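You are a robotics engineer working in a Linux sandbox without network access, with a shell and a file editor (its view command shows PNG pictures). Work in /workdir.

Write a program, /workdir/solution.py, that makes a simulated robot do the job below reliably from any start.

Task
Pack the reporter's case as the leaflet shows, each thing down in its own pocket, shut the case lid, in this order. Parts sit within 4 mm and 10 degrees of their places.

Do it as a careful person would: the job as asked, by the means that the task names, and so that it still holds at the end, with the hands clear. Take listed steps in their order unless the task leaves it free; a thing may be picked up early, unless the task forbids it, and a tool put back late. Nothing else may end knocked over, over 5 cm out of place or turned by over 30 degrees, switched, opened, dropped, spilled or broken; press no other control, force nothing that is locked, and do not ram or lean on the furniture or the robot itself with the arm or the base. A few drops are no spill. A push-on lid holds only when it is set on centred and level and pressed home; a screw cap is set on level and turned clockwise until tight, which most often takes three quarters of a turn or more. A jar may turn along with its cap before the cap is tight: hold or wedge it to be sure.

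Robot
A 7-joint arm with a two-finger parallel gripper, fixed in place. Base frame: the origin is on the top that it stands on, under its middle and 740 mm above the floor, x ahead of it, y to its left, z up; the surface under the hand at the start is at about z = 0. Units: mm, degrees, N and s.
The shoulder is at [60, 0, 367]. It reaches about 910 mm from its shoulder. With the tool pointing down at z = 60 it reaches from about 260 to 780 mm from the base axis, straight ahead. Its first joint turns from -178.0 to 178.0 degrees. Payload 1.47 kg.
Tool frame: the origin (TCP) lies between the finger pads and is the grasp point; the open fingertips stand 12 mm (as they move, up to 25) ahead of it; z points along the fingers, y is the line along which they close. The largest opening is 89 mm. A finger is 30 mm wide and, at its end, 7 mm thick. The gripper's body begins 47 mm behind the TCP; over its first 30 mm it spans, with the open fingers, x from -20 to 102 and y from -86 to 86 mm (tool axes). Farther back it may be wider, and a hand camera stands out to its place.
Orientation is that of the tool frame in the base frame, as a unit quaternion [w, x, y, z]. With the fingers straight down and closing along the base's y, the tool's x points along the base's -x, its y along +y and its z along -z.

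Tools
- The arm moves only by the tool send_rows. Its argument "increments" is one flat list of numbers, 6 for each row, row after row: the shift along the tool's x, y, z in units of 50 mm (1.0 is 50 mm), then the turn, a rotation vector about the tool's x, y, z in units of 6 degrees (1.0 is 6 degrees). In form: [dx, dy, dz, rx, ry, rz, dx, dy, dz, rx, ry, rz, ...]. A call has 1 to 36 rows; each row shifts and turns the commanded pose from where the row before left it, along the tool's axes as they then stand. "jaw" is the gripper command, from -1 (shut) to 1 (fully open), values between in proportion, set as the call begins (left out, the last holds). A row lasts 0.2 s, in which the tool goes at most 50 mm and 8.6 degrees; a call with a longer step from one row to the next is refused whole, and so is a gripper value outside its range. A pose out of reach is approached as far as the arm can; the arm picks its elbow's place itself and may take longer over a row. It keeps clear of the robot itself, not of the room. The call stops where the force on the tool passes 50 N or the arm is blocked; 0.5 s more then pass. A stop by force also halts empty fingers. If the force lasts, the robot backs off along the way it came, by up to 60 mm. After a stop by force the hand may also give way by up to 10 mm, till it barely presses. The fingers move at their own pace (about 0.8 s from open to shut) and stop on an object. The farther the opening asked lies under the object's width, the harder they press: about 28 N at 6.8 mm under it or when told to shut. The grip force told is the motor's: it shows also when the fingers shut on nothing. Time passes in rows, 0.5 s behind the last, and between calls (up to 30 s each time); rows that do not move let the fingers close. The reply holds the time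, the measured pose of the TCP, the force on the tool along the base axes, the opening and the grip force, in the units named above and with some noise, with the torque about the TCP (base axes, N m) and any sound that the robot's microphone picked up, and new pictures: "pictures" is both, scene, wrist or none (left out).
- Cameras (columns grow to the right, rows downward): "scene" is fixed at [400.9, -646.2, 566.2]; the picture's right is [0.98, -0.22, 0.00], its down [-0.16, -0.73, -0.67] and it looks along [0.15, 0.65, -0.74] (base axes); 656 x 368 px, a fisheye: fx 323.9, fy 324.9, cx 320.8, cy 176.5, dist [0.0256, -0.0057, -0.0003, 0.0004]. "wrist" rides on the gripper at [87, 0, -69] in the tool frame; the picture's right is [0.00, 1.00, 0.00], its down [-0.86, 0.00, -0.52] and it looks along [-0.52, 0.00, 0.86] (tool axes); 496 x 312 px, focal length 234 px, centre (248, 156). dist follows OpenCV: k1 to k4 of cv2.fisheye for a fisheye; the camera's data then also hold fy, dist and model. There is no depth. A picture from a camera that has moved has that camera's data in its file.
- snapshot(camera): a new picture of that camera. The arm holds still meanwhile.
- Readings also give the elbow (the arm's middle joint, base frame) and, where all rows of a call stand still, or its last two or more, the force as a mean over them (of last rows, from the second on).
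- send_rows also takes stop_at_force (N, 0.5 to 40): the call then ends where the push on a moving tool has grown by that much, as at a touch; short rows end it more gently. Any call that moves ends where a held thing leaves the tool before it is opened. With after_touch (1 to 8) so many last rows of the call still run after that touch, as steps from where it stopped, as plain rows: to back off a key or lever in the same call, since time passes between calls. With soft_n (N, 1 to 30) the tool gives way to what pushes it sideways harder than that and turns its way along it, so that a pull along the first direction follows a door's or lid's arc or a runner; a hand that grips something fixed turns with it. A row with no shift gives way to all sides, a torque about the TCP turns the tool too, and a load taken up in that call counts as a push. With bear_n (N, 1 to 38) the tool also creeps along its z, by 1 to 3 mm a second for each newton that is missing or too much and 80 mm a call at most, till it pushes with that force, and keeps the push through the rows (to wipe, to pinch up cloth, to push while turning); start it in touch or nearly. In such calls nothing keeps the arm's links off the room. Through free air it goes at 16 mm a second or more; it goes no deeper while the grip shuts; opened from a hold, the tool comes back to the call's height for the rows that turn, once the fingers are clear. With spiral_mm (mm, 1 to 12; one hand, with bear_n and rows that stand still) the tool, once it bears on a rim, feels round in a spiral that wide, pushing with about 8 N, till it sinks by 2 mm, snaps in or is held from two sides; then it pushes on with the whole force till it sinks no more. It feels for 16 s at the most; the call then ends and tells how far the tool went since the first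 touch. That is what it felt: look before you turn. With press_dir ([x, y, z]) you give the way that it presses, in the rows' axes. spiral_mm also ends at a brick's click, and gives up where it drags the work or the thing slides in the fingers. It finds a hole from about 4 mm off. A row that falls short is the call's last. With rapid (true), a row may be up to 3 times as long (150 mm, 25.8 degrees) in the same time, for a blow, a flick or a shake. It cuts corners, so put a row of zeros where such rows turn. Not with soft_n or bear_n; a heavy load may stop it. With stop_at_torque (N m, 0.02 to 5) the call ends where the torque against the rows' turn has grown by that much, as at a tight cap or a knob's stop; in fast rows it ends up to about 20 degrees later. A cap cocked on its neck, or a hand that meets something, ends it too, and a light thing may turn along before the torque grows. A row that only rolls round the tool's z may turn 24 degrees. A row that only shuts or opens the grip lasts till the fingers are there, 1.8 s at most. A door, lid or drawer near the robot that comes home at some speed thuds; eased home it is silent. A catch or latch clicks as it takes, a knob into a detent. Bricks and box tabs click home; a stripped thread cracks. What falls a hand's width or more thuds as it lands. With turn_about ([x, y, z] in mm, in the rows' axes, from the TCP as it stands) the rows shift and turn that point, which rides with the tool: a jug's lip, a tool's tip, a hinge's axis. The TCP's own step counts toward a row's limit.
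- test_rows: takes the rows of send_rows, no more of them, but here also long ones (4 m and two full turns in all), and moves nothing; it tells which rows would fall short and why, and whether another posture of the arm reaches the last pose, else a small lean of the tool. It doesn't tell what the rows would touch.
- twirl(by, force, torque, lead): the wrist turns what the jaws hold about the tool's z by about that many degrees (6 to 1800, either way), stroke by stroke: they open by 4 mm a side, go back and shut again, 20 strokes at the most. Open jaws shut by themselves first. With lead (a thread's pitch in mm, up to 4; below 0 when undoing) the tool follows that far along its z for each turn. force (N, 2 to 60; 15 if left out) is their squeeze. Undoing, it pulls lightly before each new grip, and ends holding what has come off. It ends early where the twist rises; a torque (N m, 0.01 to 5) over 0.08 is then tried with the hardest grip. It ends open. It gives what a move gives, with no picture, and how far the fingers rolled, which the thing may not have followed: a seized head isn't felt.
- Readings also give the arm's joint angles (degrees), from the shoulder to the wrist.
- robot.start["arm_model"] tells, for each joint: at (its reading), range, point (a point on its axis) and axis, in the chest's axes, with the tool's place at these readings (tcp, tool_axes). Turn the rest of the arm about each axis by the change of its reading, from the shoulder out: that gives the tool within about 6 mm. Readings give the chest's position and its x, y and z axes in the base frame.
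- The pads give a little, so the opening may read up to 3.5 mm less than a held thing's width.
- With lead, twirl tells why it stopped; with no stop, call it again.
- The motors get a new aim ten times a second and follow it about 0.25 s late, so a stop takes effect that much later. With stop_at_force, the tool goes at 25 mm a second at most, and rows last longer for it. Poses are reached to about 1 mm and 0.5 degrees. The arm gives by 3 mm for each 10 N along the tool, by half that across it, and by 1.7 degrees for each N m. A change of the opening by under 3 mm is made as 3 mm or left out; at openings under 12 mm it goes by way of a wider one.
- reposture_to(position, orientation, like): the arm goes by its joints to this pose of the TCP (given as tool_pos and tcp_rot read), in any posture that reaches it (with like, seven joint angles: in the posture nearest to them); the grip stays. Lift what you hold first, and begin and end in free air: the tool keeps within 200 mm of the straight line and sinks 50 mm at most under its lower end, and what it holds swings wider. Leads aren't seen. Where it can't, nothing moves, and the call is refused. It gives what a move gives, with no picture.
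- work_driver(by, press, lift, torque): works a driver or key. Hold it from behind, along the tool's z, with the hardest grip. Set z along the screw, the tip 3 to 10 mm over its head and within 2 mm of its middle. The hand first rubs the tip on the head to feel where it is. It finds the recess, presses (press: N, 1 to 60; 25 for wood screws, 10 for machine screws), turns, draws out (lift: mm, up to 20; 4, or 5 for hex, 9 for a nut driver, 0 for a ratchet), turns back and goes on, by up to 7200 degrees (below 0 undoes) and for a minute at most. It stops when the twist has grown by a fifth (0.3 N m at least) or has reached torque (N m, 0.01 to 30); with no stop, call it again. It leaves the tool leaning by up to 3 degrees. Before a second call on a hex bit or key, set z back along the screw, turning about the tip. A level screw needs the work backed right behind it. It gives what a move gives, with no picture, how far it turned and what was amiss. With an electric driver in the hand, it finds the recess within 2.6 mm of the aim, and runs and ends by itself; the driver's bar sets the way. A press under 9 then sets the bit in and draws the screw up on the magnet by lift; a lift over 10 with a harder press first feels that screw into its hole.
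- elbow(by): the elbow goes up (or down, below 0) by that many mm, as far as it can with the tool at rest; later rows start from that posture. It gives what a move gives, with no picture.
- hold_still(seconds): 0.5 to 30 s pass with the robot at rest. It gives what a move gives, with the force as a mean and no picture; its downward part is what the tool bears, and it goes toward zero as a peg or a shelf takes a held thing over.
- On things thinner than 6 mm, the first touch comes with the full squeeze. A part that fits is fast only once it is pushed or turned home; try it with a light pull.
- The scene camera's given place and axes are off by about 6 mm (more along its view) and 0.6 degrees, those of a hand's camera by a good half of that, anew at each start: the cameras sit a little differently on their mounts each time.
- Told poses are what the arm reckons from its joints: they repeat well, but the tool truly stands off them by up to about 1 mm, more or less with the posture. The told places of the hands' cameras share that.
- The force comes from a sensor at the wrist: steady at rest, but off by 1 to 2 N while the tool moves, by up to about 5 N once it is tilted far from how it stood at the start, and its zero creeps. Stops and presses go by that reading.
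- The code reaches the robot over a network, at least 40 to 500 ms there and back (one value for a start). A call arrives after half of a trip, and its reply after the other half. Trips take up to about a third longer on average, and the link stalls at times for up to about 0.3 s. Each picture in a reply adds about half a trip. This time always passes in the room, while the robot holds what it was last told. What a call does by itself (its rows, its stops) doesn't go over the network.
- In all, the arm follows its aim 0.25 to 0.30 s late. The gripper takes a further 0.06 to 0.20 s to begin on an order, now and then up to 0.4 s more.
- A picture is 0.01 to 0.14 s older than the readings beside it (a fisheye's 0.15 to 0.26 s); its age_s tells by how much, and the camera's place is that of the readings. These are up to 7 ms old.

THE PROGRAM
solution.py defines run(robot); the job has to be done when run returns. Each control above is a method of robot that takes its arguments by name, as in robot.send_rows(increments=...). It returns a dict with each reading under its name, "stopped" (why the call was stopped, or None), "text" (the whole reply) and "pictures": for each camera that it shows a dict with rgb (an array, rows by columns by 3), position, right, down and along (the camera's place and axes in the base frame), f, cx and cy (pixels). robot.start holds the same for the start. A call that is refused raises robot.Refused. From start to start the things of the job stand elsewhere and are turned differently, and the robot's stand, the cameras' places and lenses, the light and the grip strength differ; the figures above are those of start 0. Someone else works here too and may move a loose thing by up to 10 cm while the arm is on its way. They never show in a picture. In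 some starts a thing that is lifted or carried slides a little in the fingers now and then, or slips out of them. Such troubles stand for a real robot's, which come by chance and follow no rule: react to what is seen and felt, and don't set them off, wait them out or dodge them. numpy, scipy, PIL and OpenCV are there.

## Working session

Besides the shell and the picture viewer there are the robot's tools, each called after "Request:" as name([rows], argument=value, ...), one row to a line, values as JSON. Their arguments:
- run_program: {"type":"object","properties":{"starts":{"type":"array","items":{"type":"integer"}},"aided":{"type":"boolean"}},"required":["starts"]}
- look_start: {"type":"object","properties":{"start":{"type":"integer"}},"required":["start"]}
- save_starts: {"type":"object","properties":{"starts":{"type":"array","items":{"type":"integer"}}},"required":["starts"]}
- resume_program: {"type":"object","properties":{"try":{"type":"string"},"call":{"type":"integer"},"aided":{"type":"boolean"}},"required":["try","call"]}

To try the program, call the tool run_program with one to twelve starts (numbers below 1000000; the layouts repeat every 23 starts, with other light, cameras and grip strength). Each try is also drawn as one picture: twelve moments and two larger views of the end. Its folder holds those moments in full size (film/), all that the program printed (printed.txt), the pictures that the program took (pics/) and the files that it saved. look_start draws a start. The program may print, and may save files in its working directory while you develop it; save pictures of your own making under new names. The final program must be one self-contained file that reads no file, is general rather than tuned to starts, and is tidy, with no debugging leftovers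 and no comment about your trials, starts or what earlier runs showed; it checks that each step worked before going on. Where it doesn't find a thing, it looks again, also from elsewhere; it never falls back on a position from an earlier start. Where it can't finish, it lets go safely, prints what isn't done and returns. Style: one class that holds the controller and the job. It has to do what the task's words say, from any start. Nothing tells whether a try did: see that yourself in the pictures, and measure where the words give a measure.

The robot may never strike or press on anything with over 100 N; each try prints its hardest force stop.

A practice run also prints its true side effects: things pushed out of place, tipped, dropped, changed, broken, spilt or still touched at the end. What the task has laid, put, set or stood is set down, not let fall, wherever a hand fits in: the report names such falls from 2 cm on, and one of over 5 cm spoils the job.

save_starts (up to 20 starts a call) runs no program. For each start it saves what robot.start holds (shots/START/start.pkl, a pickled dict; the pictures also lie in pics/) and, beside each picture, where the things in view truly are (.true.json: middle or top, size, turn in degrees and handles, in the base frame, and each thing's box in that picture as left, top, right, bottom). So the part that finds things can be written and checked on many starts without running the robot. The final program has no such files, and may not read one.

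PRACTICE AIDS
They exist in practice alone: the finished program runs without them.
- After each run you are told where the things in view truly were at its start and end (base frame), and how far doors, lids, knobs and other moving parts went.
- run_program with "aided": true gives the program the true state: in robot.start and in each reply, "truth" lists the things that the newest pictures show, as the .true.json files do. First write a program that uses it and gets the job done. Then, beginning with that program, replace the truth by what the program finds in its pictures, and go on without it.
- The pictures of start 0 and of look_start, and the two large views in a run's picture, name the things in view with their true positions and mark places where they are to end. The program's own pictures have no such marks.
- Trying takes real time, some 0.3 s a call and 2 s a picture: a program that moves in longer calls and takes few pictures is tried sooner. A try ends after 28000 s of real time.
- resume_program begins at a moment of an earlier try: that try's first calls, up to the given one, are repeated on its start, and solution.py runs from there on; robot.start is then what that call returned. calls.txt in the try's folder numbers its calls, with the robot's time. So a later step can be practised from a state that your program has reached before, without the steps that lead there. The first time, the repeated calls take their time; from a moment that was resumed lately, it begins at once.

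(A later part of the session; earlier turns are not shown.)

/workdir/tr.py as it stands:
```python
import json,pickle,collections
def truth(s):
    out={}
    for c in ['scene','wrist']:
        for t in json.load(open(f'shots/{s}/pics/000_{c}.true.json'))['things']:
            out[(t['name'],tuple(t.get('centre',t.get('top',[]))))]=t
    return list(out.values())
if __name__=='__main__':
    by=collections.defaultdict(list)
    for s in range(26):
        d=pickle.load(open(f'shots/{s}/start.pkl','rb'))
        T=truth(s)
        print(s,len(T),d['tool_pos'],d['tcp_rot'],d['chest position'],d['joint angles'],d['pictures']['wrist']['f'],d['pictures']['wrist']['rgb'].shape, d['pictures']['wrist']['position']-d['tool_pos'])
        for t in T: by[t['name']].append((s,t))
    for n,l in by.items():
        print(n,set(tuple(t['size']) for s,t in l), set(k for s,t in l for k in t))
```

```bash
cd /workdir; python3 -c "
from tr import *
by=collections.defaultdict(list)
for s in range(24):
    for t in truth(s): by[t['name']].append((s,t))
for n,l in by.items():
    print(n)
    print('; '.join('%d:%d,%d,%d y%d t%d'%(s,*t['centre'],t['yaw'],t['tilt']) for s,t in l))
"
```

```text
field recorder
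0:500,-604,25 y-82 t0; 1:517,-592,25 y19 t0; 2:712,495,25 y174 t0; 3:530,-560,25 y-180 t0; 4:803,-87,25 y150 t0; 5:644,506,25 y54 t0; 6:499,-595,25 y-15 t0; 7:419,-627,25 y4 t0; 8:586,-518,25 y89 t0; 9:779,0,25 y-110 t0; 10:821,-20,25 y91 t0; 11:820,-80,25 y-26 t0; 12:710,519,25 y72 t0; 13:746,21,25 y174 t0; 14:804,-101,24 y-156 t14; 15:809,2,25 y-12 t0; 16:734,48,25 y-28 t0; 17:442,-641,24 y149 t11; 18:513,-565,25 y106 t0; 19:807,-70,25 y-89 t0; 20:787,65,24 y138 t21; 21:514,-612,25 y-73 t0; 22:842,-50,25 y37 t0; 23:500,-604,25 y-82 t0
interview microphone
0:329,-520,26 y90 t7; 1:329,-520,26 y90 t7; 2:620,329,26 y180 t7; 3:329,-520,26 y90 t7; 4:602,-133,26 y135 t8; 5:620,329,26 y-180 t7; 6:329,-520,26 y90 t7; 7:329,-520,26 y90 t7; 8:379,-570,26 y90 t7; 9:636,-100,26 y135 t7; 10:706,-170,26 y135 t7; 11:736,-133,20 y-43 t11; 12:620,329,26 y-180 t7; 13:671,-135,26 y135 t7; 14:636,-100,26 y135 t7; 15:636,-100,26 y135 t7; 16:636,-100,26 y135 t7; 17:329,-520,26 y90 t7; 18:329,-520,26 y90 t7; 19:638,-168,26 y135 t8; 20:636,-100,26 y135 t7; 21:329,-520,26 y90 t7; 22:636,-100,26 y135 t7; 23:329,-520,26 y90 t7
teal battery pack
0:392,-456,25 y-68 t0; 1:377,-457,25 y84 t0; 2:551,429,25 y-37 t0; 3:405,-525,25 y90 t0; 4:658,2,25 y-30 t0; 5:542,442,25 y-76 t0; 6:416,-478,25 y104 t0; 7:461,-525,25 y-39 t0; 8:487,-621,25 y-130 t0; 9:693,-49,25 y135 t0; 10:764,-120,25 y135 t0; 11:689,-157,25 y141 t0; 12:704,418,25 y20 t0; 13:727,-106,25 y-67 t0; 14:672,-10,25 y135 t0; 15:692,-84,25 y130 t0; 16:745,-83,25 y-62 t0; 17:405,-525,25 y90 t0; 18:399,-540,25 y114 t0; 19:695,-137,25 y143 t0; 20:742,-46,25 y84 t0; 21:405,-525,25 y90 t0; 22:721,-2,25 y2 t0; 23:392,-456,25 y-68 t0
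green spare cell
0:216,-454,25 y-16 t0; 0:216,-598,25 y-127 t0; 0:294,-565,35 y32 t0; 0:390,-573,35 y99 t0; 1:387,-545,35 y166 t0; 1:444,-476,35 y-78 t0; 2:519,185,7 y-1 t90; 2:555,364,35 y116 t0; 2:670,214,25 y-101 t0; 2:609,289,35 y-135 t0; 3:195,-612,7 y92 t90; 3:370,-438,35 y-38 t0; 3:257,-406,35 y30 t0; 3:229,-535,35 y152 t0; 4:447,-120,35 y114 t0; 4:484,-203,7 y-47 t90; 4:600,-38,35 y24 t0; 4:567,-263,25 y-14 t0; 5:630,367,35 y158 t0; 5:607,293,35 y45 t0; 5:703,383,35 y166 t0; 6:217,-404,25 y64 t0; 6:190,-529,7 y-89 t90; 6:233,-492,35 y-55 t0; 6:467,-447,35 y22 t0; 7:366,-555,35 y-160 t0; 7:364,-487,35 y22 t0; 7:241,-475,35 y-37 t0; 7:271,-405,35 y46 t0; 8:345,-642,35 y-10 t0; 8:323,-468,35 y-113 t0; 8:422,-496,35 y159 t0; 8:415,-572,35 y107 t0; 9:574,-198,25 y-10 t0; 9:663,46,35 y143 t0; 9:465,-120,7 y136 t90; 9:624,-232,35 y140 t0; 10:690,-198,35 y-46 t0; 10:707,-114,35 y116 t0; 10:772,-182,35 y142 t0; 11:590,-171,35 y8 t0; 11:626,-30,35 y65 t0; 11:612,-69,35 y160 t0; 11:572,-233,35 y109 t0; 12:538,227,35 y46 t0; 12:553,409,35 y-25 t0; 12:601,229,35 y92 t0; 12:514,365,35 y-134 t0; 13:690,-35,35 y177 t0; 13:644,-243,35 y-174 t0; 13:557,-109,35 y-145 t0; 14:508,-114,35 y99 t0; 14:596,-204,35 y-175 t0; 14:617,-12,35 y118 t0; 14:731,-66,35 y112 t0; 15:585,-102,35 y-95 t0; 16:523,-128,35 y92 t0; 16:607,-127,35 y-59 t0; 16:488,-95,35 y168 t0; 16:609,-197,35 y82 t0; 17:391,-450,35 y116 t0; 17:292,-536,35 y-161 t0; 17:280,-420,35 y44 t0; 17:230,-410,35 y-8 t0; 18:453,-427,35 y129 t0; 18:232,-530,35 y83 t0; 18:192,-571,7 y-88 t90; 18:299,-534,35 y-57 t0; 19:586,-258,35 y-89 t0; 19:547,-225,35 y-69 t0; 19:607,-87,35 y166 t0; 19:627,-41,35 y179 t0; 20:519,-144,25 y75 t0; 20:689,-102,35 y6 t0; 20:596,-10,35 y59 t0; 20:635,-147,35 y21 t0; 21:239,-435,35 y17 t0; 21:366,-568,35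 y132 t0; 21:448,-428,35 y-46 t0; 21:415,-413,35 y-45 t0; 22:561,-160,35 y-83 t0; 22:590,9,35 y-128 t0; 22:749,-105,35 y82 t0; 22:592,-189,35 y-37 t0; 23:216,-454,25 y-16 t0; 23:216,-598,25 y-127 t0; 23:294,-565,35 y32 t0; 23:390,-573,35 y99 t0
barrel adaptor
0:384,-29,36 y-97 t0; 0:434,85,36 y35 t0; 0:265,95,40 y90 t0; 1:300,84,36 y49 t0; 1:290,209,9 y177 t90; 1:472,61,36 y94 t0; 2:-41,441,36 y-116 t0; 2:21,302,36 y42 t0; 2:91,302,36 y127 t0; 3:357,133,36 y71 t0; 3:297,-22,36 y-37 t0; 3:447,74,36 y127 t0; 4:282,217,36 y58 t0; 4:153,433,9 y44 t90; 4:147,337,36 y122 t0; 5:129,424,36 y-38 t0; 5:154,523,36 y-14 t0; 5:87,299,36 y74 t0; 6:308,195,10 y180 t90; 6:265,45,40 y90 t0; 6:301,-1,36 y124 t0; 7:280,-50,36 y5 t0; 7:384,197,10 y-2 t90; 7:269,160,36 y149 t0; 8:492,109,36 y15 t0; 8:354,-56,36 y-35 t0; 8:313,81,36 y-88 t0; 9:283,224,36 y-91 t0; 9:374,453,36 y-48 t0; 9:303,346,36 y38 t0; 10:346,417,36 y-53 t0; 10:407,364,36 y25 t0; 10:388,295,36 y-5 t0; 11:223,340,36 y-6 t0; 11:333,203,36 y91 t0; 11:392,264,36 y-46 t0; 12:0,406,36 y-107 t0; 12:-48,316,36 y130 t0; 12:52,294,36 y22 t0; 13:299,193,36 y-91 t0; 13:226,219,40 y135 t0; 13:332,320,36 y55 t0; 14:206,284,36 y-170 t0; 14:257,450,36 y160 t0; 14:155,290,40 y135 t0; 15:226,219,40 y135 t0; 15:225,376,36 y-131 t0; 15:414,357,36 y-116 t0; 16:144,356,36 y-107 t0; 16:184,375,36 y4 t0; 16:129,318,36 y-126 t0; 17:362,134,36 y-130 t0; 17:480,-54,36 y113 t0; 17:301,98,36 y-28 t0; 18:305,1,36 y-38 t0; 18:423,101,36 y110 t0; 18:378,37,36 y-167 t0; 19:209,218,36 y153 t0; 19:409,274,36 y46 t0; 19:194,400,9 y-134 t90; 20:390,361,36 y31 t0; 20:281,224,36 y155 t0; 20:146,333,36 y112 t0; 21:301,-1,36 y135 t0; 21:536,199,10 y180 t90; 21:387,33,36 y114 t0; 22:307,238,36 y10 t0; 22:442,382,36 y-147 t0; 22:270,385,36 y-178 t0; 23:384,-29,36 y-97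 t0; 23:434,85,36 y35 t0; 23:265,95,40 y90 t0
red card wallet
0:502,205,16 y175 t90; 1:340,45,35 y90 t0; 2:147,348,31 y-89 t0; 3:343,-51,31 y48 t0; 4:291,348,31 y-128 t0; 5:-43,382,31 y-103 t0; 6:386,163,31 y149 t0; 7:304,109,31 y-4 t0; 8:543,-105,31 y-79 t0; 9:191,407,31 y-158 t0; 10:315,237,35 y135 t0; 11:352,409,31 y65 t0; 12:6,303,31 y-99 t0; 13:372,380,31 y-92 t0; 14:324,511,31 y-139 t0; 15:245,255,31 y-138 t0; 16:329,265,31 y-20 t0; 17:305,56,31 y2 t0; 18:493,201,6 y102 t90; 19:303,450,31 y-92 t0; 20:173,452,6 y33 t90; 21:307,53,31 y-7 t0; 22:171,357,31 y137 t0; 23:502,205,16 y175 t90
blue card wallet
0:310,199,16 y-4 t90; 1:366,150,31 y-173 t0; 2:-63,515,31 y-92 t0; 3:481,-45,31 y23 t0; 4:227,401,31 y-70 t0; 5:71,383,31 y90 t0; 6:272,-50,31 y-63 t0; 7:485,153,31 y-97 t0; 8:452,53,31 y114 t0; 9:95,368,6 y-133 t90; 10:340,144,31 y152 t0; 11:175,246,31 y-121 t0; 12:-33,473,31 y156 t0; 13:225,269,36 y-47 t0; 14:296,473,31 y-172 t0; 15:220,434,31 y163 t0; 16:187,307,31 y-135 t0; 17:291,-46,31 y100 t0; 18:382,91,31 y81 t0; 19:270,301,31 y-35 t0; 20:317,400,31 y-91 t0; 21:489,-26,31 y-33 t0; 22:267,180,31 y28 t0; 23:310,199,16 y-4 t90
white card wallet
0:454,147,31 y-179 t0; 1:408,61,31 y-80 t0; 2:158,266,31 y-105 t0; 3:298,101,31 y142 t0; 4:376,381,31 y-133 t0; 5:94,462,31 y-80 t0; 6:503,207,6 y-87 t90; 7:406,48,31 y-94 t0; 8:357,95,31 y48 t0; 9:280,504,31 y-169 t0; 10:253,325,31 y119 t0; 11:142,285,31 y-140 t0; 12:11,502,31 y-81 t0; 13:276,400,31 y-93 t0; 14:423,353,31 y166 t0; 15:382,384,31 y-59 t0; 16:515,358,6 y-134 t90; 17:391,32,31 y-10 t0; 18:425,154,31 y-139 t0; 19:379,386,31 y-102 t0; 20:339,265,31 y-42 t0; 21:405,-46,31 y89 t0; 22:364,349,31 y-146 t0; 23:454,147,31 y-179 t0
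gaffer tape roll
0:521,110,23 y-52 t0; 1:396,6,23 y-169 t0; 2:109,405,23 y48 t0; 3:399,14,23 y20 t0; 4:250,496,20 y-94 t24; 5:-54,302,23 y-160 t0; 6:410,15,23 y33 t0; 7:400,-6,23 y-145 t0; 8:470,-65,23 y90 t0; 9:449,402,20 y139 t26; 10:406,208,23 y49 t0; 11:268,410,23 y-165 t0; 12:109,435,23 y43 t0; 13:361,268,23 y-114 t0; 14:166,368,23 y57 t0; 15:334,301,23 y13 t0; 16:267,446,23 y-156 t0; 17:512,175,19 y-47 t22; 18:465,-6,23 y-40 t0; 19:343,251,23 y135 t0; 20:415,418,23 y63 t0; 21:378,147,23 y179 t0; 22:320,325,23 y-26 t0; 23:521,110,23 y-52 t0
purple earphone pod
0:400,160,23 y-86 t0; 1:540,77,23 y20 t0; 2:-52,351,23 y-8 t0; 3:534,173,20 y151 t30; 4:248,315,23 y-96 t0; 5:15,420,23 y-180 t0; 6:387,90,23 y36 t0; 7:426,141,23 y-150 t0; 8:457,1,23 y-176 t0; 9:257,434,23 y75 t0; 10:525,335,19 y15 t22; 11:281,285,23 y-121 t0; 12:140,500,23 y89 t0; 13:226,372,23 y-151 t0; 14:299,374,23 y-84 t0; 15:272,393,23 y135 t0; 16:293,365,23 y-121 t0; 17:466,40,23 y-150 t0; 18:326,173,20 y-149 t32; 19:312,344,23 y-84 t0; 20:248,384,23 y-27 t0; 21:451,116,23 y-65 t0; 22:298,472,23 y60 t0; 23:400,160,23 y-86 t0
yellow wind muff
0:532,25,33 y-62 t0; 1:495,5,33 y90 t0; 2:27,434,33 y99 t0; 3:533,-6,33 y-95 t0; 4:325,287,33 y-21 t0; 5:80,538,33 y-115 t0; 6:541,4,33 y1 t0; 7:486,25,33 y-45 t0; 8:571,-49,33 y31 t0; 9:358,393,33 y-156 t0; 10:327,334,33 y-140 t0; 11:359,338,33 y63 t0; 12:74,528,33 y-9 t0; 13:457,344,33 y98 t0; 14:330,287,33 y87 t0; 15:318,427,33 y138 t0; 16:411,365,33 y-40 t0; 17:535,-7,33 y122 t0; 18:544,-6,33 y102 t0; 19:382,318,33 y135 t0; 20:320,475,33 y-44 t0; 21:318,143,33 y-163 t0; 22:377,427,33 y159 t0; 23:532,25,33 y-62 t0
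news cube
1:414,139,27 y8 t0; 5:-80,521,23 y62 t17; 10:416,436,25 y-3 t22; 13:170,327,27 y104 t0; 15:264,488,27 y175 t0
case lidTraceback (most recent call last):
  File "<string>", line 8, in <module>
    print('; '.join('%d:%d,%d,%d y%d t%d'%(s,*t['centre'],t['yaw'],t['tilt']) for s,t in l))
          ~~~~~~~~~^^^^^^^^^^^^^^^^^^^^^^^^^^^^^^^^^^^^^^^^^^^^^^^^^^^^^^^^^^^^^^^^^^^^^^^^
  File "<string>", line 8, in <genexpr>
    print('; '.join('%d:%d,%d,%d y%d t%d'%(s,*t['centre'],t['yaw'],t['tilt']) for s,t in l))
                                                          ~^^^^^^^
KeyError: 'yaw'
```

```bash
cd /workdir; python3 -c "
from tr import *
for s in range(26):
    for t in truth(s):
        if 'yaw' not in t or 'case' in t['name']: print(s,t)
"
```

```text
1 {'name': 'case lid', 'centre': [241.0, -235.0, 142.0], 'handles': [[222.0, -235.0, 242.0]], 'moves': 'turns', 'axis': [0.0, -1.0, 0.0], 'pivot': [291.0, -235.0, 50.0], 'now': 105.0, 'shut_open': [0.0, 105.0], 'box': [0, 0, 140, 15]}
15 {'name': 'case lid', 'centre': [372.0, 40.0, 142.0], 'handles': [[359.0, 26.0, 242.0]], 'moves': 'turns', 'axis': [0.71, -0.71, 0.0], 'pivot': [407.0, 75.0, 50.0], 'now': 105.0, 'shut_open': [0.0, 105.0], 'box': [0, 126, 171, 282]}
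15 {'name': 'teal t-shirt', 'centre': [-73.0, 399.0, 36.0], 'corners': [[43.0, 426.0, 2.0], [-80.0, 492.0, 2.0], [-197.0, 385.0, 15.0], [-35.0, 312.0, 4.0]], 'top_z': 136.0, 'own_corners': [[-129.0, 348.0, 1.0], [-89.0, 425.0, 2.0], [10.0, 356.0, 10.0], [-158.0, 407.0, 1.0]], 'lies_open': 0.17, 'neck': [27.0, 418.0, 2.0]}
```

Request:
look_start(start=3)

```text
time: 0.0
tool_pos: [387.1, -89.0, 453.7]
tcp_rot: [0.0, 0.001, 1.0, 0.001]
contact_force: [0.0, 0.0, 0.0]
torque: [0.0, 0.0, 0.0]
grip_width: 88.7
grip_force: 0.1
joint angles: [-97.9, -55.4, 46.9, 118.1, 38.2, 103.3, 123.6]
elbow: [128.0, 214.0, 562.8]
chest position: [-0.0, 0.1, 366.9]
chest axes: [[1.0, -0.0002, 0.0], [0.0002, 1.0, 0.0], [0.0, 0.0, 1.0]]
pictures: runs/003_start3/pics/000_scene.png, runs/003_start3/pics/000_wrist.png
```

View /workdir/runs/003_start3/pics/000_scene.png

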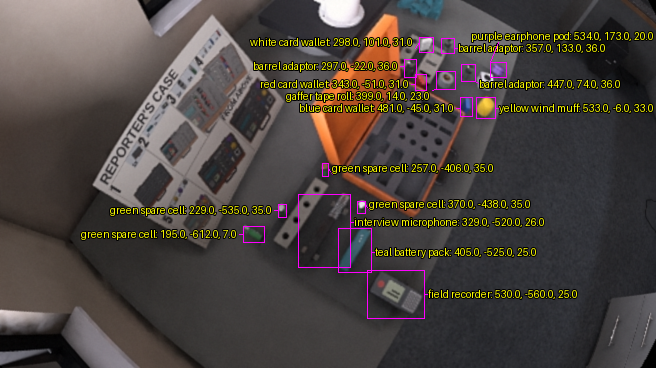

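```bash
cd /workdir; ls -R runs; python3 -c "
import cv2, numpy as np
ims=[cv2.imread(f'shots/{s}/pics/000_wrist.png') for s in range(24)]
for i,im in enumerate(ims): cv2.putText(im,str(i),(230,300),0,1,(0,255,255),2)
m=np.vstack([np.hstack(ims[i*4:i*4+4]) for i in range(6)])
cv2.imwrite(f'v/mw.png',cv2.resize(m,None,fx=0.85,fy=0.85,interpolation=cv2.INTER_AREA))
"
```

```text
runs:
003_start3

runs/003_start3:
pics

runs/003_start3/pics:
000_scene.json
000_scene.png
000_wrist.json
000_wrist.png
```

View /workdir/v/mw.png

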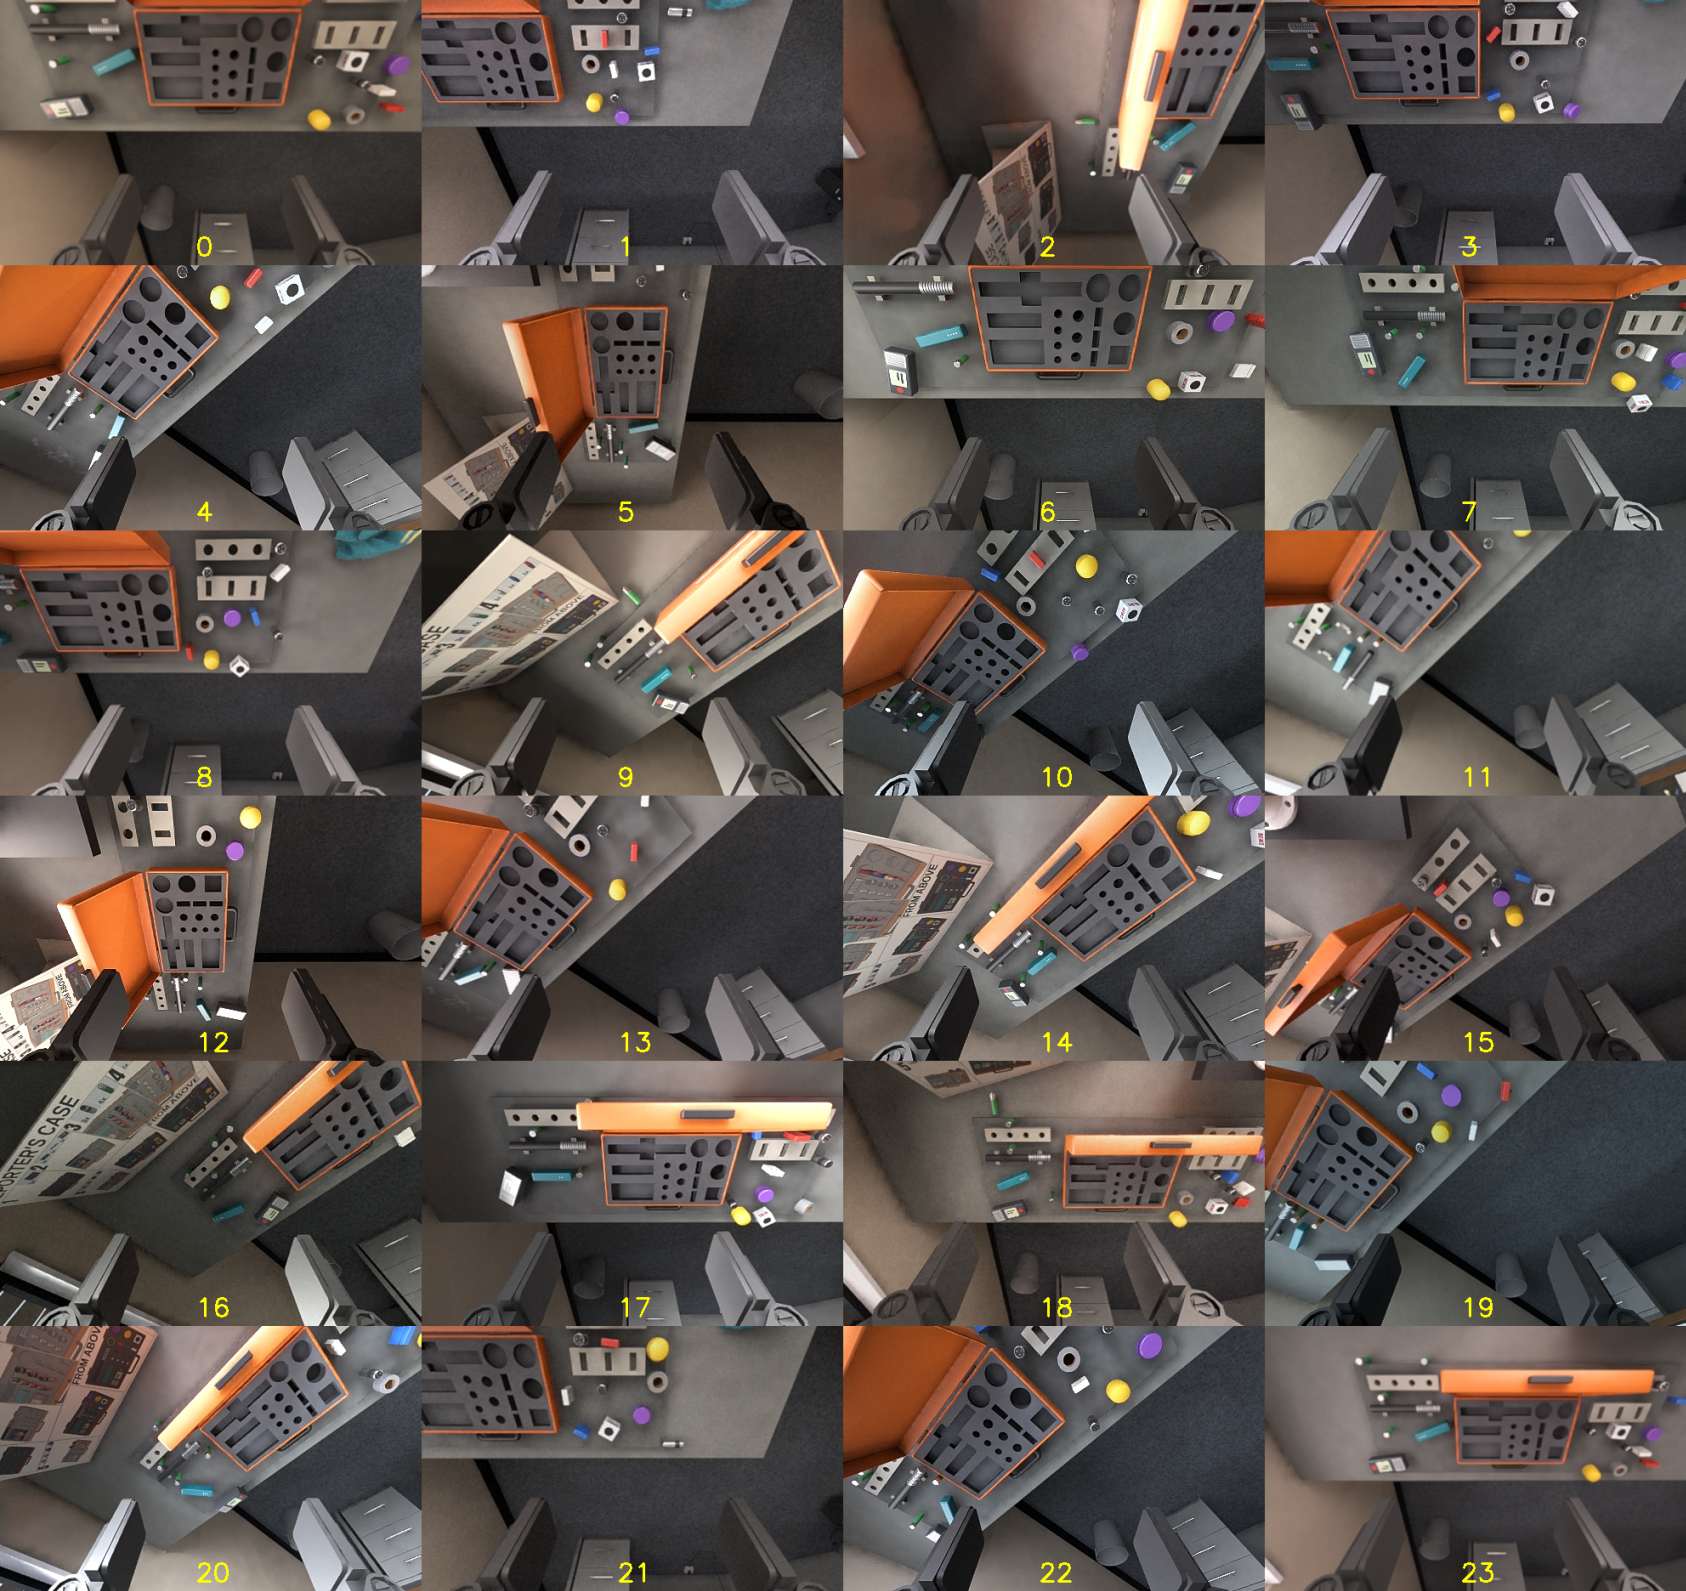

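```bash
cd /workdir; mkdir -p dev; cat > dev/base0.py <<'E'
import numpy as np, cv2, pickle, os, time
from scipy.spatial.transform import Rotation as Rot

def rot_of(q): return Rot.from_quat([q[1],q[2],q[3],q[0]]).as_matrix()
def quat_of(R):
    q=Rot.from_matrix(R).as_quat(); return [float(q[3]),float(q[0]),float(q[1]),float(q[2])]
def down(yaw,pitch=0):
    c,s=np.cos(np.radians(yaw)),np.sin(np.radians(yaw))
    R=np.array([[c,s,0],[s,-c,0],[0,0,-1.]])
    return R@Rot.from_euler('y',pitch,degrees=True).as_matrix()
CAM_P=np.array([86.8,0,-69.8])
CAM_R=np.array([[0,1,0],[-0.8558,0,-0.5173],[-0.5173,0,0.8558]]).T
class B:
    def __init__(s,robot):
        s.robot=robot; s.log=[]; s.take(robot.start)
    def take(s,r):
        s.r=r; s.p=np.array(r['tool_pos'],float); s.R=rot_of(r['tcp_rot']); return r
    def move(s,p,R=None,step=40,turn=8,**kw):
        R=s.R if R is None else R
        p=np.array(p,float)
        rv=Rot.from_matrix(s.R.T@R).as_rotvec()
        n=max(1,int(np.ceil(max(np.linalg.norm(p-s.p)/step,np.degrees(np.linalg.norm(rv))/turn))))
        rows=[];Rc=s.R.copy();d=(p-s.p)/n;dR=Rot.from_rotvec(rv/n).as_matrix()
        for i in range(n):
            rows.append(list(Rc.T@d/50)+list(np.degrees(rv/n)/6)); Rc=Rc@dR
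        for i in range(0,n,36):
            r=s.take(s.robot.send_rows(increments=[float(x) for row in rows[i:i+36] for x in row],**kw))
        print('move',np.round(p,1),'err',np.round(s.p-p,1),round(np.degrees(Rot.from_matrix(s.R.T@R).magnitude()),2),r['stopped'],r['joint angles'],r['time'],r['contact_force'])
        return r
    def look_pose(s,cam,target,up):
        cam=np.array(cam,float);a=np.array(target,float)-cam;a/=np.linalg.norm(a)
        d=-np.array(up,float);d-=a*(d@a);d/=np.linalg.norm(d)
        Rc=np.array([np.cross(d,a),d,a]).T
        R=Rc@CAM_R.T
        R=Rot.from_matrix(R).as_matrix()
        return cam-R@CAM_P,R
    def snap(s,cam='wrist'):
        r=s.robot.snapshot(camera=cam); s.log.append(r); return r
    def save(s):
        pickle.dump(s.log,open('log.pkl','wb'))
E
cat dev/base0.py > solution.py; cat >> solution.py <<'E'
def run(robot):
    b=B(robot)
    print(os.getcwd(), os.path.exists('/workdir/tr.py'))
    print([m for m in dir(robot) if not m.startswith('_')])
    r=b.take(robot.reposture_to(position=[400,-235,350],orientation=quat_of(down(0)),like=[-30,-10,0,110,0,80,0]))
    print(r['text'])
    b.move(*b.look_pose([400,-235,400],[400,-235,0],[1,0,0])); r=b.snap(); print(r['text']); print(r.keys()); print(r.get('truth'))
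    b.move(*b.look_pose([400,-235,260],[400,-235,0],[1,0,0])); b.snap()
    b.move(*b.look_pose([400,-160,200],[400,-160,0],[1,0,0])); b.snap(); b.snap('scene')
    b.move(*b.look_pose([400,-310,200],[400,-310,0],[1,0,0])); b.snap(); b.snap('scene')
    b.move(*b.look_pose([400,-520,330],[380,-520,0],[1,0,0])); b.snap(); b.snap('scene')
    b.move(*b.look_pose([330,-600,400],[50,-600,100],[0,0,-1])); b.snap()
    b.move(*b.look_pose([260,-600,330],[50,-600,100],[0,0,-1])); b.snap()
    b.move(*b.look_pose([400,-520,400],[380,-520,0],[1,0,0]))
    b.move(*b.look_pose([400,70,400],[400,70,0],[1,0,0]))
    b.move(*b.look_pose([400,70,300],[400,70,0],[1,0,0])); b.snap()
    b.save()
E
```

```text
(no output)
```

Request:
run_program(starts=[6], aided=true)

```text
start 6: the program ran to its end; ended at 33 s after 22 calls; force stops 0; side effects: none; picture: runs/004_start6/film.png
truly, at the start (base frame, mm): field recorder middle [499.0, -595.0, 25.0], turned -15.0 degrees; interview microphone middle [329.0, -520.0, 26.0], turned 90.0 degrees; teal battery pack middle [416.0, -478.0, 25.0], turned 104.0 degrees; green spare cell middle [217.0, -404.0, 25.0], turned 64.0 degrees; green spare cell middle [190.0, -529.0, 7.0], turned -89.0 degrees; green spare cell middle [233.0, -492.0, 35.0], turned -55.0 degrees; green spare cell middle [467.0, -447.0, 35.0], turned 22.0 degrees; barrel adaptor middle [308.0, 195.0, 10.0], turned 180.0 degrees; barrel adaptor middle [265.0, 45.0, 40.0], turned 90.0 degrees; barrel adaptor middle [301.0, -1.0, 36.0], turned 124.0 degrees; red card wallet middle [386.0, 163.0, 31.0], turned 149.0 degrees; blue card wallet middle [272.0, -50.0, 31.0], turned -63.0 degrees; white card wallet middle [503.0, 207.0, 6.0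], turned -87.0 degrees; gaffer tape roll middle [410.0, 15.0, 23.0], turned 33.0 degrees; purple earphone pod middle [387.0, 90.0, 23.0], turned 36.0 degrees; yellow wind muff middle [541.0, 4.0, 33.0], turned 1.0 degrees
truly, at the end (base frame, mm): field recorder middle [499.0, -595.0, 25.0], turned -15.0 degrees; interview microphone middle [329.0, -520.0, 26.0], turned 90.0 degrees; teal battery pack middle [416.0, -478.0, 25.0], turned 104.0 degrees; green spare cell middle [217.0, -404.0, 25.0], turned 64.0 degrees; green spare cell middle [190.0, -529.0, 7.0], turned -89.0 degrees; green spare cell middle [233.0, -492.0, 35.0], turned -55.0 degrees; green spare cell middle [467.0, -447.0, 35.0], turned 22.0 degrees; barrel adaptor middle [308.0, 195.0, 10.0], turned 180.0 degrees; barrel adaptor middle [265.0, 45.0, 40.0], turned 90.0 degrees; barrel adaptor middle [301.0, -1.0, 36.0], turned 124.0 degrees; red card wallet middle [386.0, 163.0, 31.0], turned 149.0 degrees; blue card wallet middle [272.0, -50.0, 31.0], turned -63.0 degrees; white card wallet middle [503.0, 207.0, 6.0], turned -87.0 degrees; gaffer tape roll middle [410.0, 15.0, 23.0], turned 33.0 degrees; purple earphone pod middle [387.0, 90.0, 23.0], turned 36.0 degrees; yellow wind muff middle [541.0, 4.0, 33.0], turned 1.0 degrees
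truly, parts that move: case lid turns from 0 (shut) to 105 (open) degrees: 105 at the start, 105 to 105 on the way, 105 at the end
'name': 'barrel adaptor', 'centre': [265.0, 45.0, 40.0], 'size': [19.0, 19.0, 52.0], 'yaw': 90.0, 'tilt': 0, 'foot_top_z': [14.0, 66.0]}, {'name': 'barrel adaptor', 'centre': [301.0, -1.0, 36.0], 'size': [19.0, 19.0, 52.0], 'yaw': 124.0, 'tilt': 0, 'foot_top_z': [10.0, 62.0]}, {'name': 'red card wallet', 'centre': [386.0, 163.0, 31.0], 'size': [12.0, 32.0, 42.0], 'yaw': 149.0, 'tilt': 0, 'foot_top_z': [10.0, 52.0]}, {'name': 'blue card wallet', 'centre': [272.0, -50.0, 31.0], 'size': [12.0, 32.0, 42.0], 'yaw': -63.0, 'tilt': 0, 'foot_top_z': [10.0, 52.0]}, {'name': 'white card wallet', 'centre': [503.0, 207.0, 6.0], 'size': [12.0, 32.0, 42.0], 'yaw': -87.0, 'tilt': 90, 'foot_top_z': [0.0, 12.0]}, {'name': 'gaffer tape roll', 'centre': [410.0, 15.0, 23.0], 'size': [42.0, 42.0, 25.0], 'yaw': 33.0, 'tilt': 0, 'foot_top_z': [10.0, 35.0]}, {'name': 'purple earphone pod', 'centre': [387.0, 90.0, 23.0], 'size': [40.0, 40.0, 26.0], 'yaw': 36.0, 'tilt': 0, 'foot_top_z': [10.0, 36.0]}, {'name': 'yellow wind muff', 'centre': [541.0, 4.0, 33.0], 'size': [40.0, 40.0, 46.0], 'yaw': 1.0, 'tilt': 0, 'foot_top_z': [10.0, 56.0]}]
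move [ 361.8 -235.   155.4] err [-0.1 -0.5 -0.8] 0.21 None [42.3, -26.0, -92.6, 163.9, 11.1, -4.6, -66.2] 8.2 [-0.2, -0.3, 0.2]
move [ 361.8 -160.    95.4] err [  3.6 -13.4  10.3] 1.24 stopped in row 3: the arm was blocked (hand on something outside); the commanded pose is now the measured one [71.6, -34.3, -113.8, 169.5, 15.0, -27.9, -67.5] 10.4 [-0.2, -0.2, 0.5]
move [ 361.8 -310.    95.4] err [  4.  137.4  10.6] 1.52 stopped in row 2: the arm was blocked (hand on something outside); the commanded pose is now the measured one [71.3, -34.3, -113.7, 169.6, 14.5, -27.5, -67.9] 12.5 [-0.2, -0.1, 0.4]
move [ 355.6 -520.   227.9] err [-1.1 -0.5 -2.3] 0.12 None [67.3, -36.3, -128.3, 107.8, -3.2, 37.4, -67.1] 16.6 [-0.3, 0.0, 0.3]
move [ 230.7 -600.   349.6] err [1.  0.9 0.7] 0.31 None [90.4, -39.8, -145.6, 61.9, -31.3, 90.2, -59.0] 19.4 [0.2, 0.2, -0.3]
move [ 161.3 -600.   278.5] err [ 0.6 -0.4  0.3] 0.28 None [79.9, -35.7, -146.8, 80.6, -30.8, 74.7, -61.6] 21.4 [-0.3, -0.1, 0.2]
move [ 356.6 -520.   297.4] err [-0.8 -1.  -0.4] 0.26 None [66.4, -28.5, -127.0, 104.0, 4.5, 45.9, -69.2] 23.9 [-0.1, -0.2, 0.2]
move [361.8  70.  295.4] err [-0.3 -0.3 -0.1] 0.23 None [43.1, -61.3, -29.5, 172.3, -54.7, 46.2, 54.2] 29.8 [0.0, -0.1, 0.4]
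move [361.8  70.  195.4] err [-0.2  1.2  1. ] 0.26 None [35.8, -31.8, -37.4, 173.8, -91.0, 17.3, 83.3] 32.1 [-0.2, 0.1, 0.4]
```

```bash
cd /workdir; ls -R runs/004_start6 | head -80; cut -c1-300 runs/004_start6/printed.txt | head -45; cat runs/004_start6/calls.txt | cut -c1-200 | head -8
```

```text
runs/004_start6:
calls.txt
film
film.png
log.pkl
pics
printed.txt
solution.py

runs/004_start6/film:
00_0s.png
01_6s.png
02_6s.png
03_11s.png
04_13s.png
05_13s.png
06_17s.png
07_17s.png
08_24s.png
09_30s.png
10_30s.png
11_33s.png

runs/004_start6/pics:
000_scene.json
000_scene.png
000_wrist.json
000_wrist.png
004_wrist.json
004_wrist.png
006_wrist.json
006_wrist.png
008_wrist.json
008_wrist.png
009_scene.json
009_scene.png
011_wrist.json
011_wrist.png
012_scene.json
012_scene.png
014_wrist.json
014_wrist.png
015_scene.json
015_scene.png
017_wrist.json
017_wrist.png
019_wrist.json
019_wrist.png
025_wrist.json
025_wrist.png
/workdir/runs/004_start6 True
['Refused', 'start']
time: 4.3
tool_pos: [400.0, -234.4, 349.6]
tcp_rot: [0.0, 1.0, 0.0, 0.002]
contact_force: [-0.2, 0.1, 0.3]
torque: [-0.01, -0.02, 0.01]
grip_width: 88.8
grip_force: 0.1
joint angles: [-6.8, -13.1, -25.7, 125.6, -6.1, 66.2, -29.5]
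elbow: [37.1, -19.9, 663.0]
chest position: [0.0, 0.1, 366.9]
chest axes: [[1.0, 0.0, 0.0], [0.0, 1.0, 0.0], [0.0, 0.0, 1.0]]
move [ 361.8 -235.   295.4] err [-0.  -0.7  0.9] 0.38 None [-6.6, -36.3, -41.6, 158.3, -2.3, 28.3, -45.0] 6.0 [-0.1, -0.2, 0.5]
taken
dict_keys(['stopped', 'text', 'taken', 'truth', 'pictures'])
[{'name': 'field recorder', 'centre': [499.0, -595.0, 25.0], 'size': [108.0, 50.0, 30.0], 'yaw': -15.0, 'tilt': 0, 'foot_top_z': [10.0, 40.0]}, {'name': 'interview microphone', 'centre': [329.0, -520.0, 26.0], 'size': [180.0, 21.0, 21.0], 'yaw': 90.0, 'tilt': 7, 'foot_top_z': [15.0, 38.0]}, {'name':
move [ 361.8 -235.   155.4] err [-0.1 -0.5 -0.8] 0.21 None [42.3, -26.0, -92.6, 163.9, 11.1, -4.6, -66.2] 8.2 [-0.2, -0.3, 0.2]
move [ 361.8 -160.    95.4] err [  3.6 -13.4  10.3] 1.24 stopped in row 3: the arm was blocked (hand on something outside); the commanded pose is now the measured one [71.6, -34.3, -113.8, 169.5, 15.0, -27.9, -67.5] 10.4 [-0.2, -0.2, 0.5]
move [ 361.8 -310.    95.4] err [  4.  137.4  10.6] 1.52 stopped in row 2: the arm was blocked (hand on something outside); the commanded pose is now the measured one [71.3, -34.3, -113.7, 169.6, 14.5, -27.5, -67.9] 12.5 [-0.2, -0.1, 0.4]
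move [ 355.6 -520.   227.9] err [-1.1 -0.5 -2.3] 0.12 None [67.3, -36.3, -128.3, 107.8, -3.2, 37.4, -67.1] 16.6 [-0.3, 0.0, 0.3]
move [ 230.7 -600.   349.6] err [1.  0.9 0.7] 0.31 None [90.4, -39.8, -145.6, 61.9, -31.3, 90.2, -59.0] 19.4 [0.2, 0.2, -0.3]
move [ 161.3 -600.   278.5] err [ 0.6 -0.4  0.3] 0.28 None [79.9, -35.7, -146.8, 80.6, -30.8, 74.7, -61.6] 21.4 [-0.3, -0.1, 0.2]
move [ 356.6 -520.   297.4] err [-0.8 -1.  -0.4] 0.26 None [66.4, -28.5, -127.0, 104.0, 4.5, 45.9, -69.2] 23.9 [-0.1, -0.2, 0.2]
move [361.8  70.  295.4] err [-0.3 -0.3 -0.1] 0.23 None [43.1, -61.3, -29.5, 172.3, -54.7, 46.2, 54.2] 29.8 [0.0, -0.1, 0.4]
move [361.8  70.  195.4] err [-0.2  1.2  1. ] 0.26 None [35.8, -31.8, -37.4, 173.8, -91.0, 17.3, 83.3] 32.1 [-0.2, 0.1, 0.4]
1 4.3 s reposture_to
2 6.0 s send_rows
3 6.3 s snapshot
4 8.2 s send_rows
5 8.6 s snapshot
6 10.4 s send_rows
7 10.7 s snapshot
8 11.2 s snapshot
```

View /workdir/runs/004_start6/film.png

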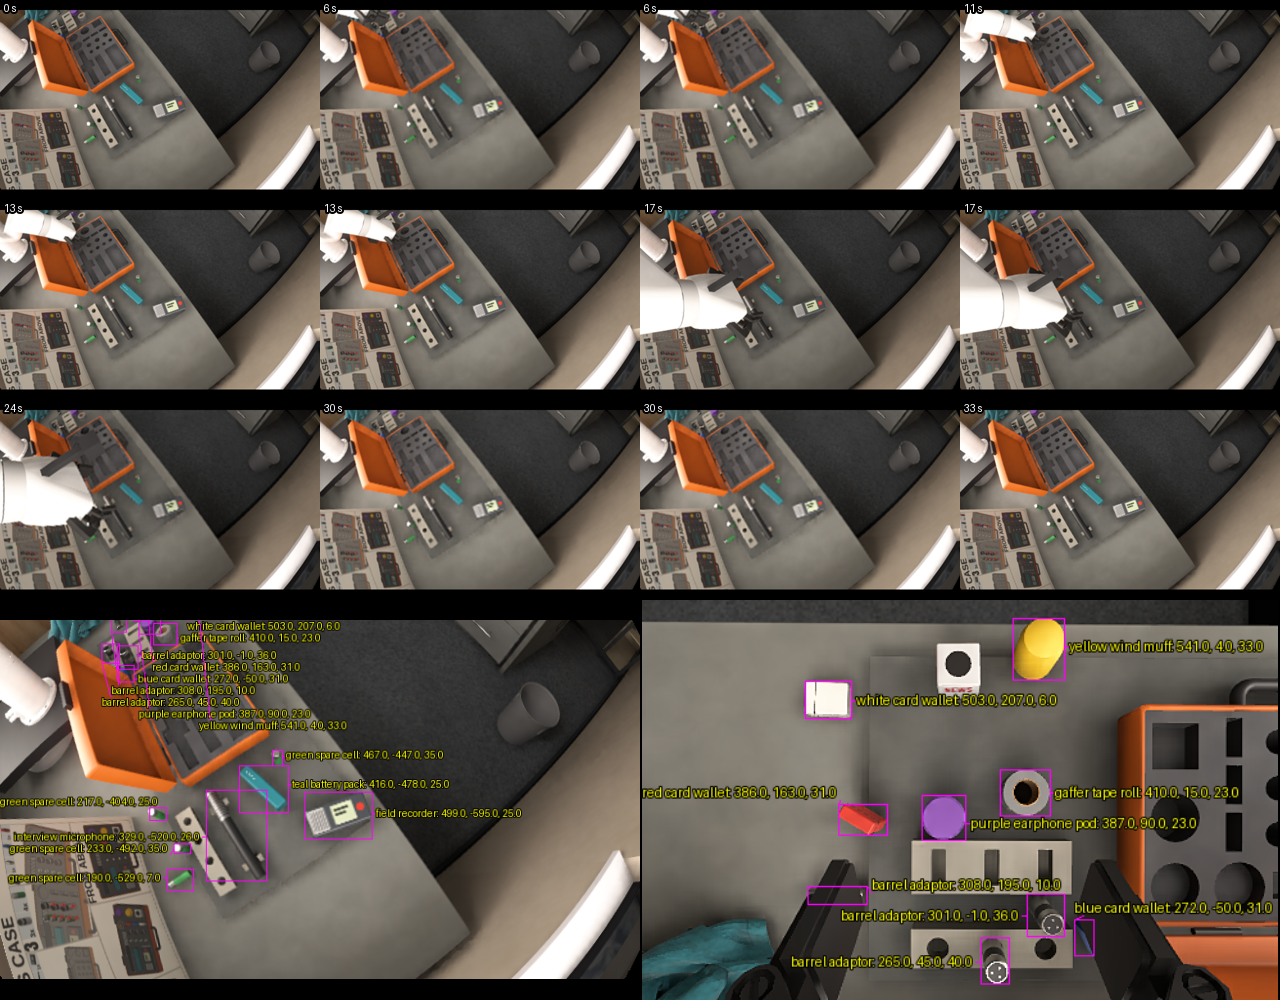

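```bash
cd /workdir; cat > mont.py <<'E'
import sys,cv2,numpy as np
def mont(ims,cols,scale,out,labels=None):
    h=max(i.shape[0] for i in ims);w=max(i.shape[1] for i in ims)
    ims=[cv2.resize(cv2.copyMakeBorder(i,0,h-i.shape[0],0,w-i.shape[1],0),None,fx=scale,fy=scale,interpolation=cv2.INTER_CUBIC if scale>1 else cv2.INTER_AREA) for i in ims]
    if labels:
        for i,l in zip(ims,labels): cv2.putText(i,str(l),(3,14),0,0.5,(0,255,255),1)
    while len(ims)%cols: ims.append(ims[0]*0)
    cv2.imwrite(out,np.vstack([np.hstack(ims[i:i+cols]) for i in range(0,len(ims),cols)]))
if __name__=='__main__':
    mont([cv2.imread(f) for f in sys.argv[3:]],int(sys.argv[1]),float(sys.argv[2]),'/workdir/v/a.png',[f.split('/')[-1][:9] for f in sys.argv[3:]])
E
P=runs/004_start6/pics; python3 mont.py 2 1.7 $P/006_wrist.png $P/014_wrist.png $P/017_wrist.png $P/019_wrist.png
```

```text
(no output)
```

View /workdir/v/a.png

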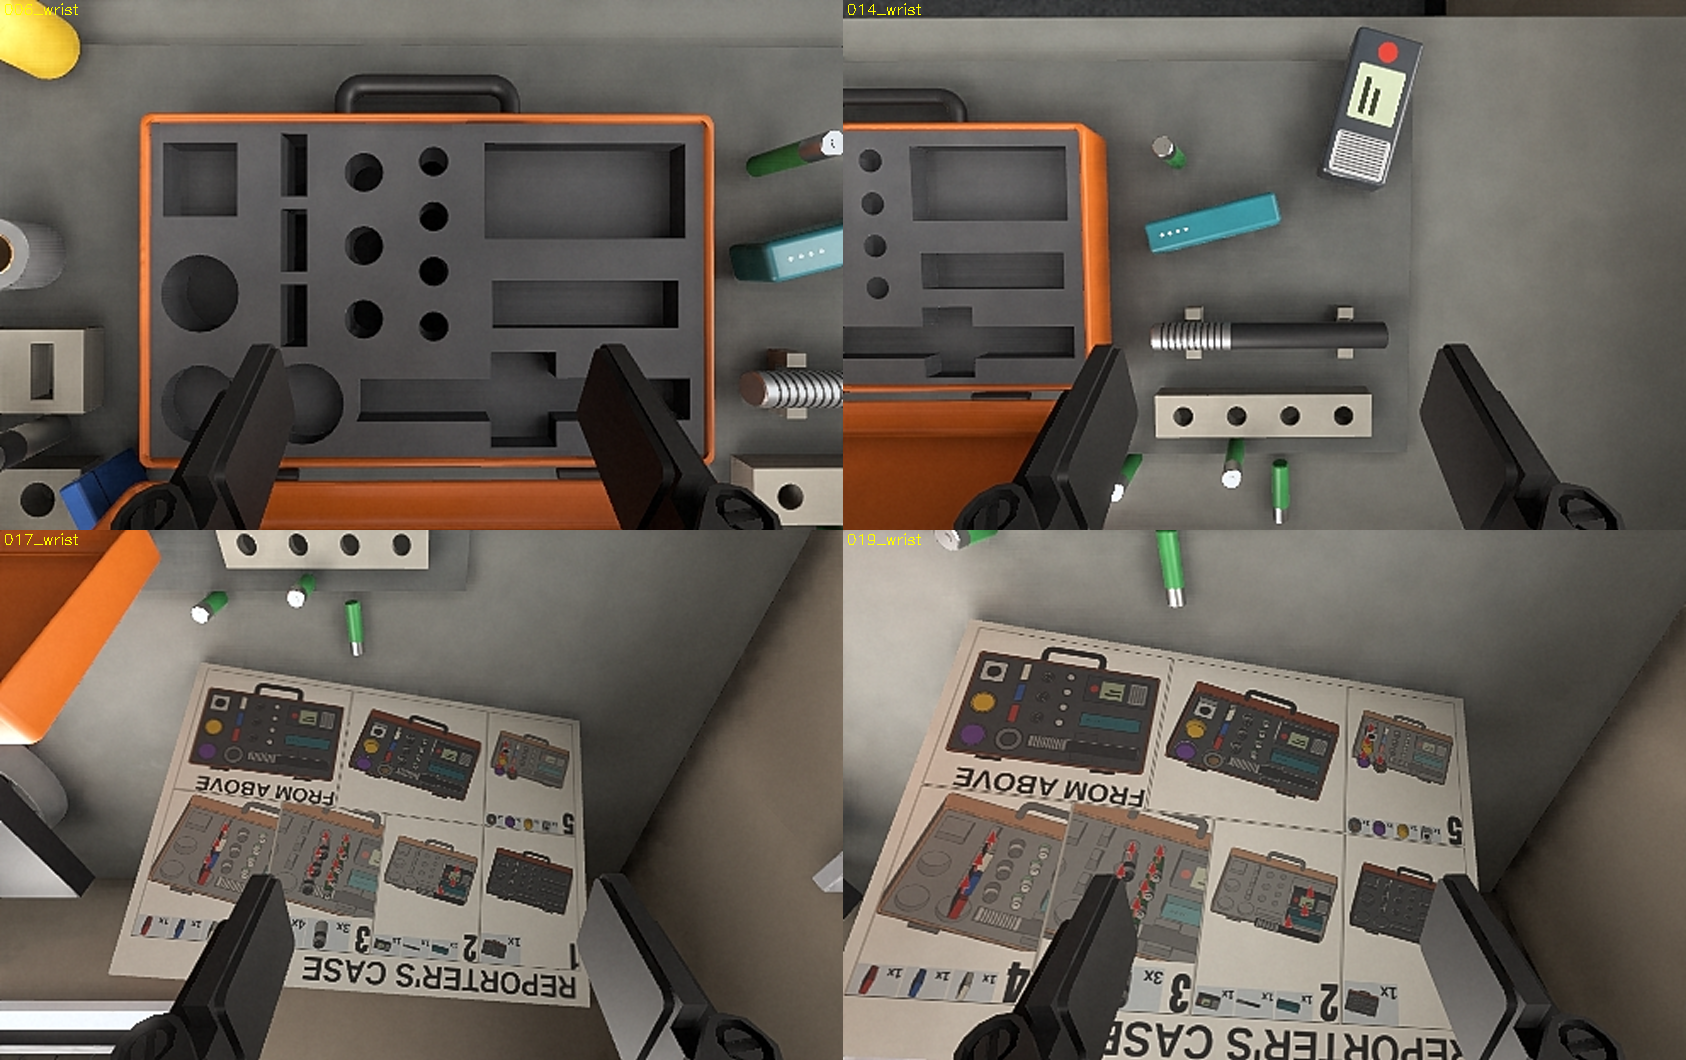

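```bash
cd /workdir; cat > cam.py <<'E'
import numpy as np, json, cv2
def load(path):
    d=json.load(open(path+'.json')); d['rgb']=cv2.imread(path+'.png')[:,:,::-1].copy(); return d
def ray(d,u,v):
    r=np.array(d['along'])+np.array(d['right'])*(u-d['cx'])/d['f']+np.array(d['down'])*(v-d['cy'])/d['f']
    return np.array(d['position']),r/np.linalg.norm(r)
def tri(rays):
    A=sum(np.eye(3)-np.outer(r,r) for o,r in rays);b=sum((np.eye(3)-np.outer(r,r))@o for o,r in rays)
    return np.linalg.solve(A,b)
def atz(d,u,v,z):
    o,r=ray(d,u,v); return o+r*(z-o[2])/r[2]
E
python3 -c "
from cam import *
a=load('runs/004_start6/pics/017_wrist');b=load('runs/004_start6/pics/019_wrist')
for p,q in [((203,663),(973,620)),((579,720),(1464,699)),((349,800),(1149,812)),((486,832),(1346,838)),((172,789),(920,785)),((362,940),(1178,993))]:
    print(tri([ray(a,p[0]/1.7,(p[1]-530)/1.7),ray(b,(q[0]-843)/1.7,(q[1]-530)/1.7)]).round(0))
"
```

```text
[ 148. -370.    4.]
[  84. -778.   12.]
[ 138. -550.  205.]
[   3. -670.  107.]
[  78. -363.  123.]
[ -15. -544.  225.]
```

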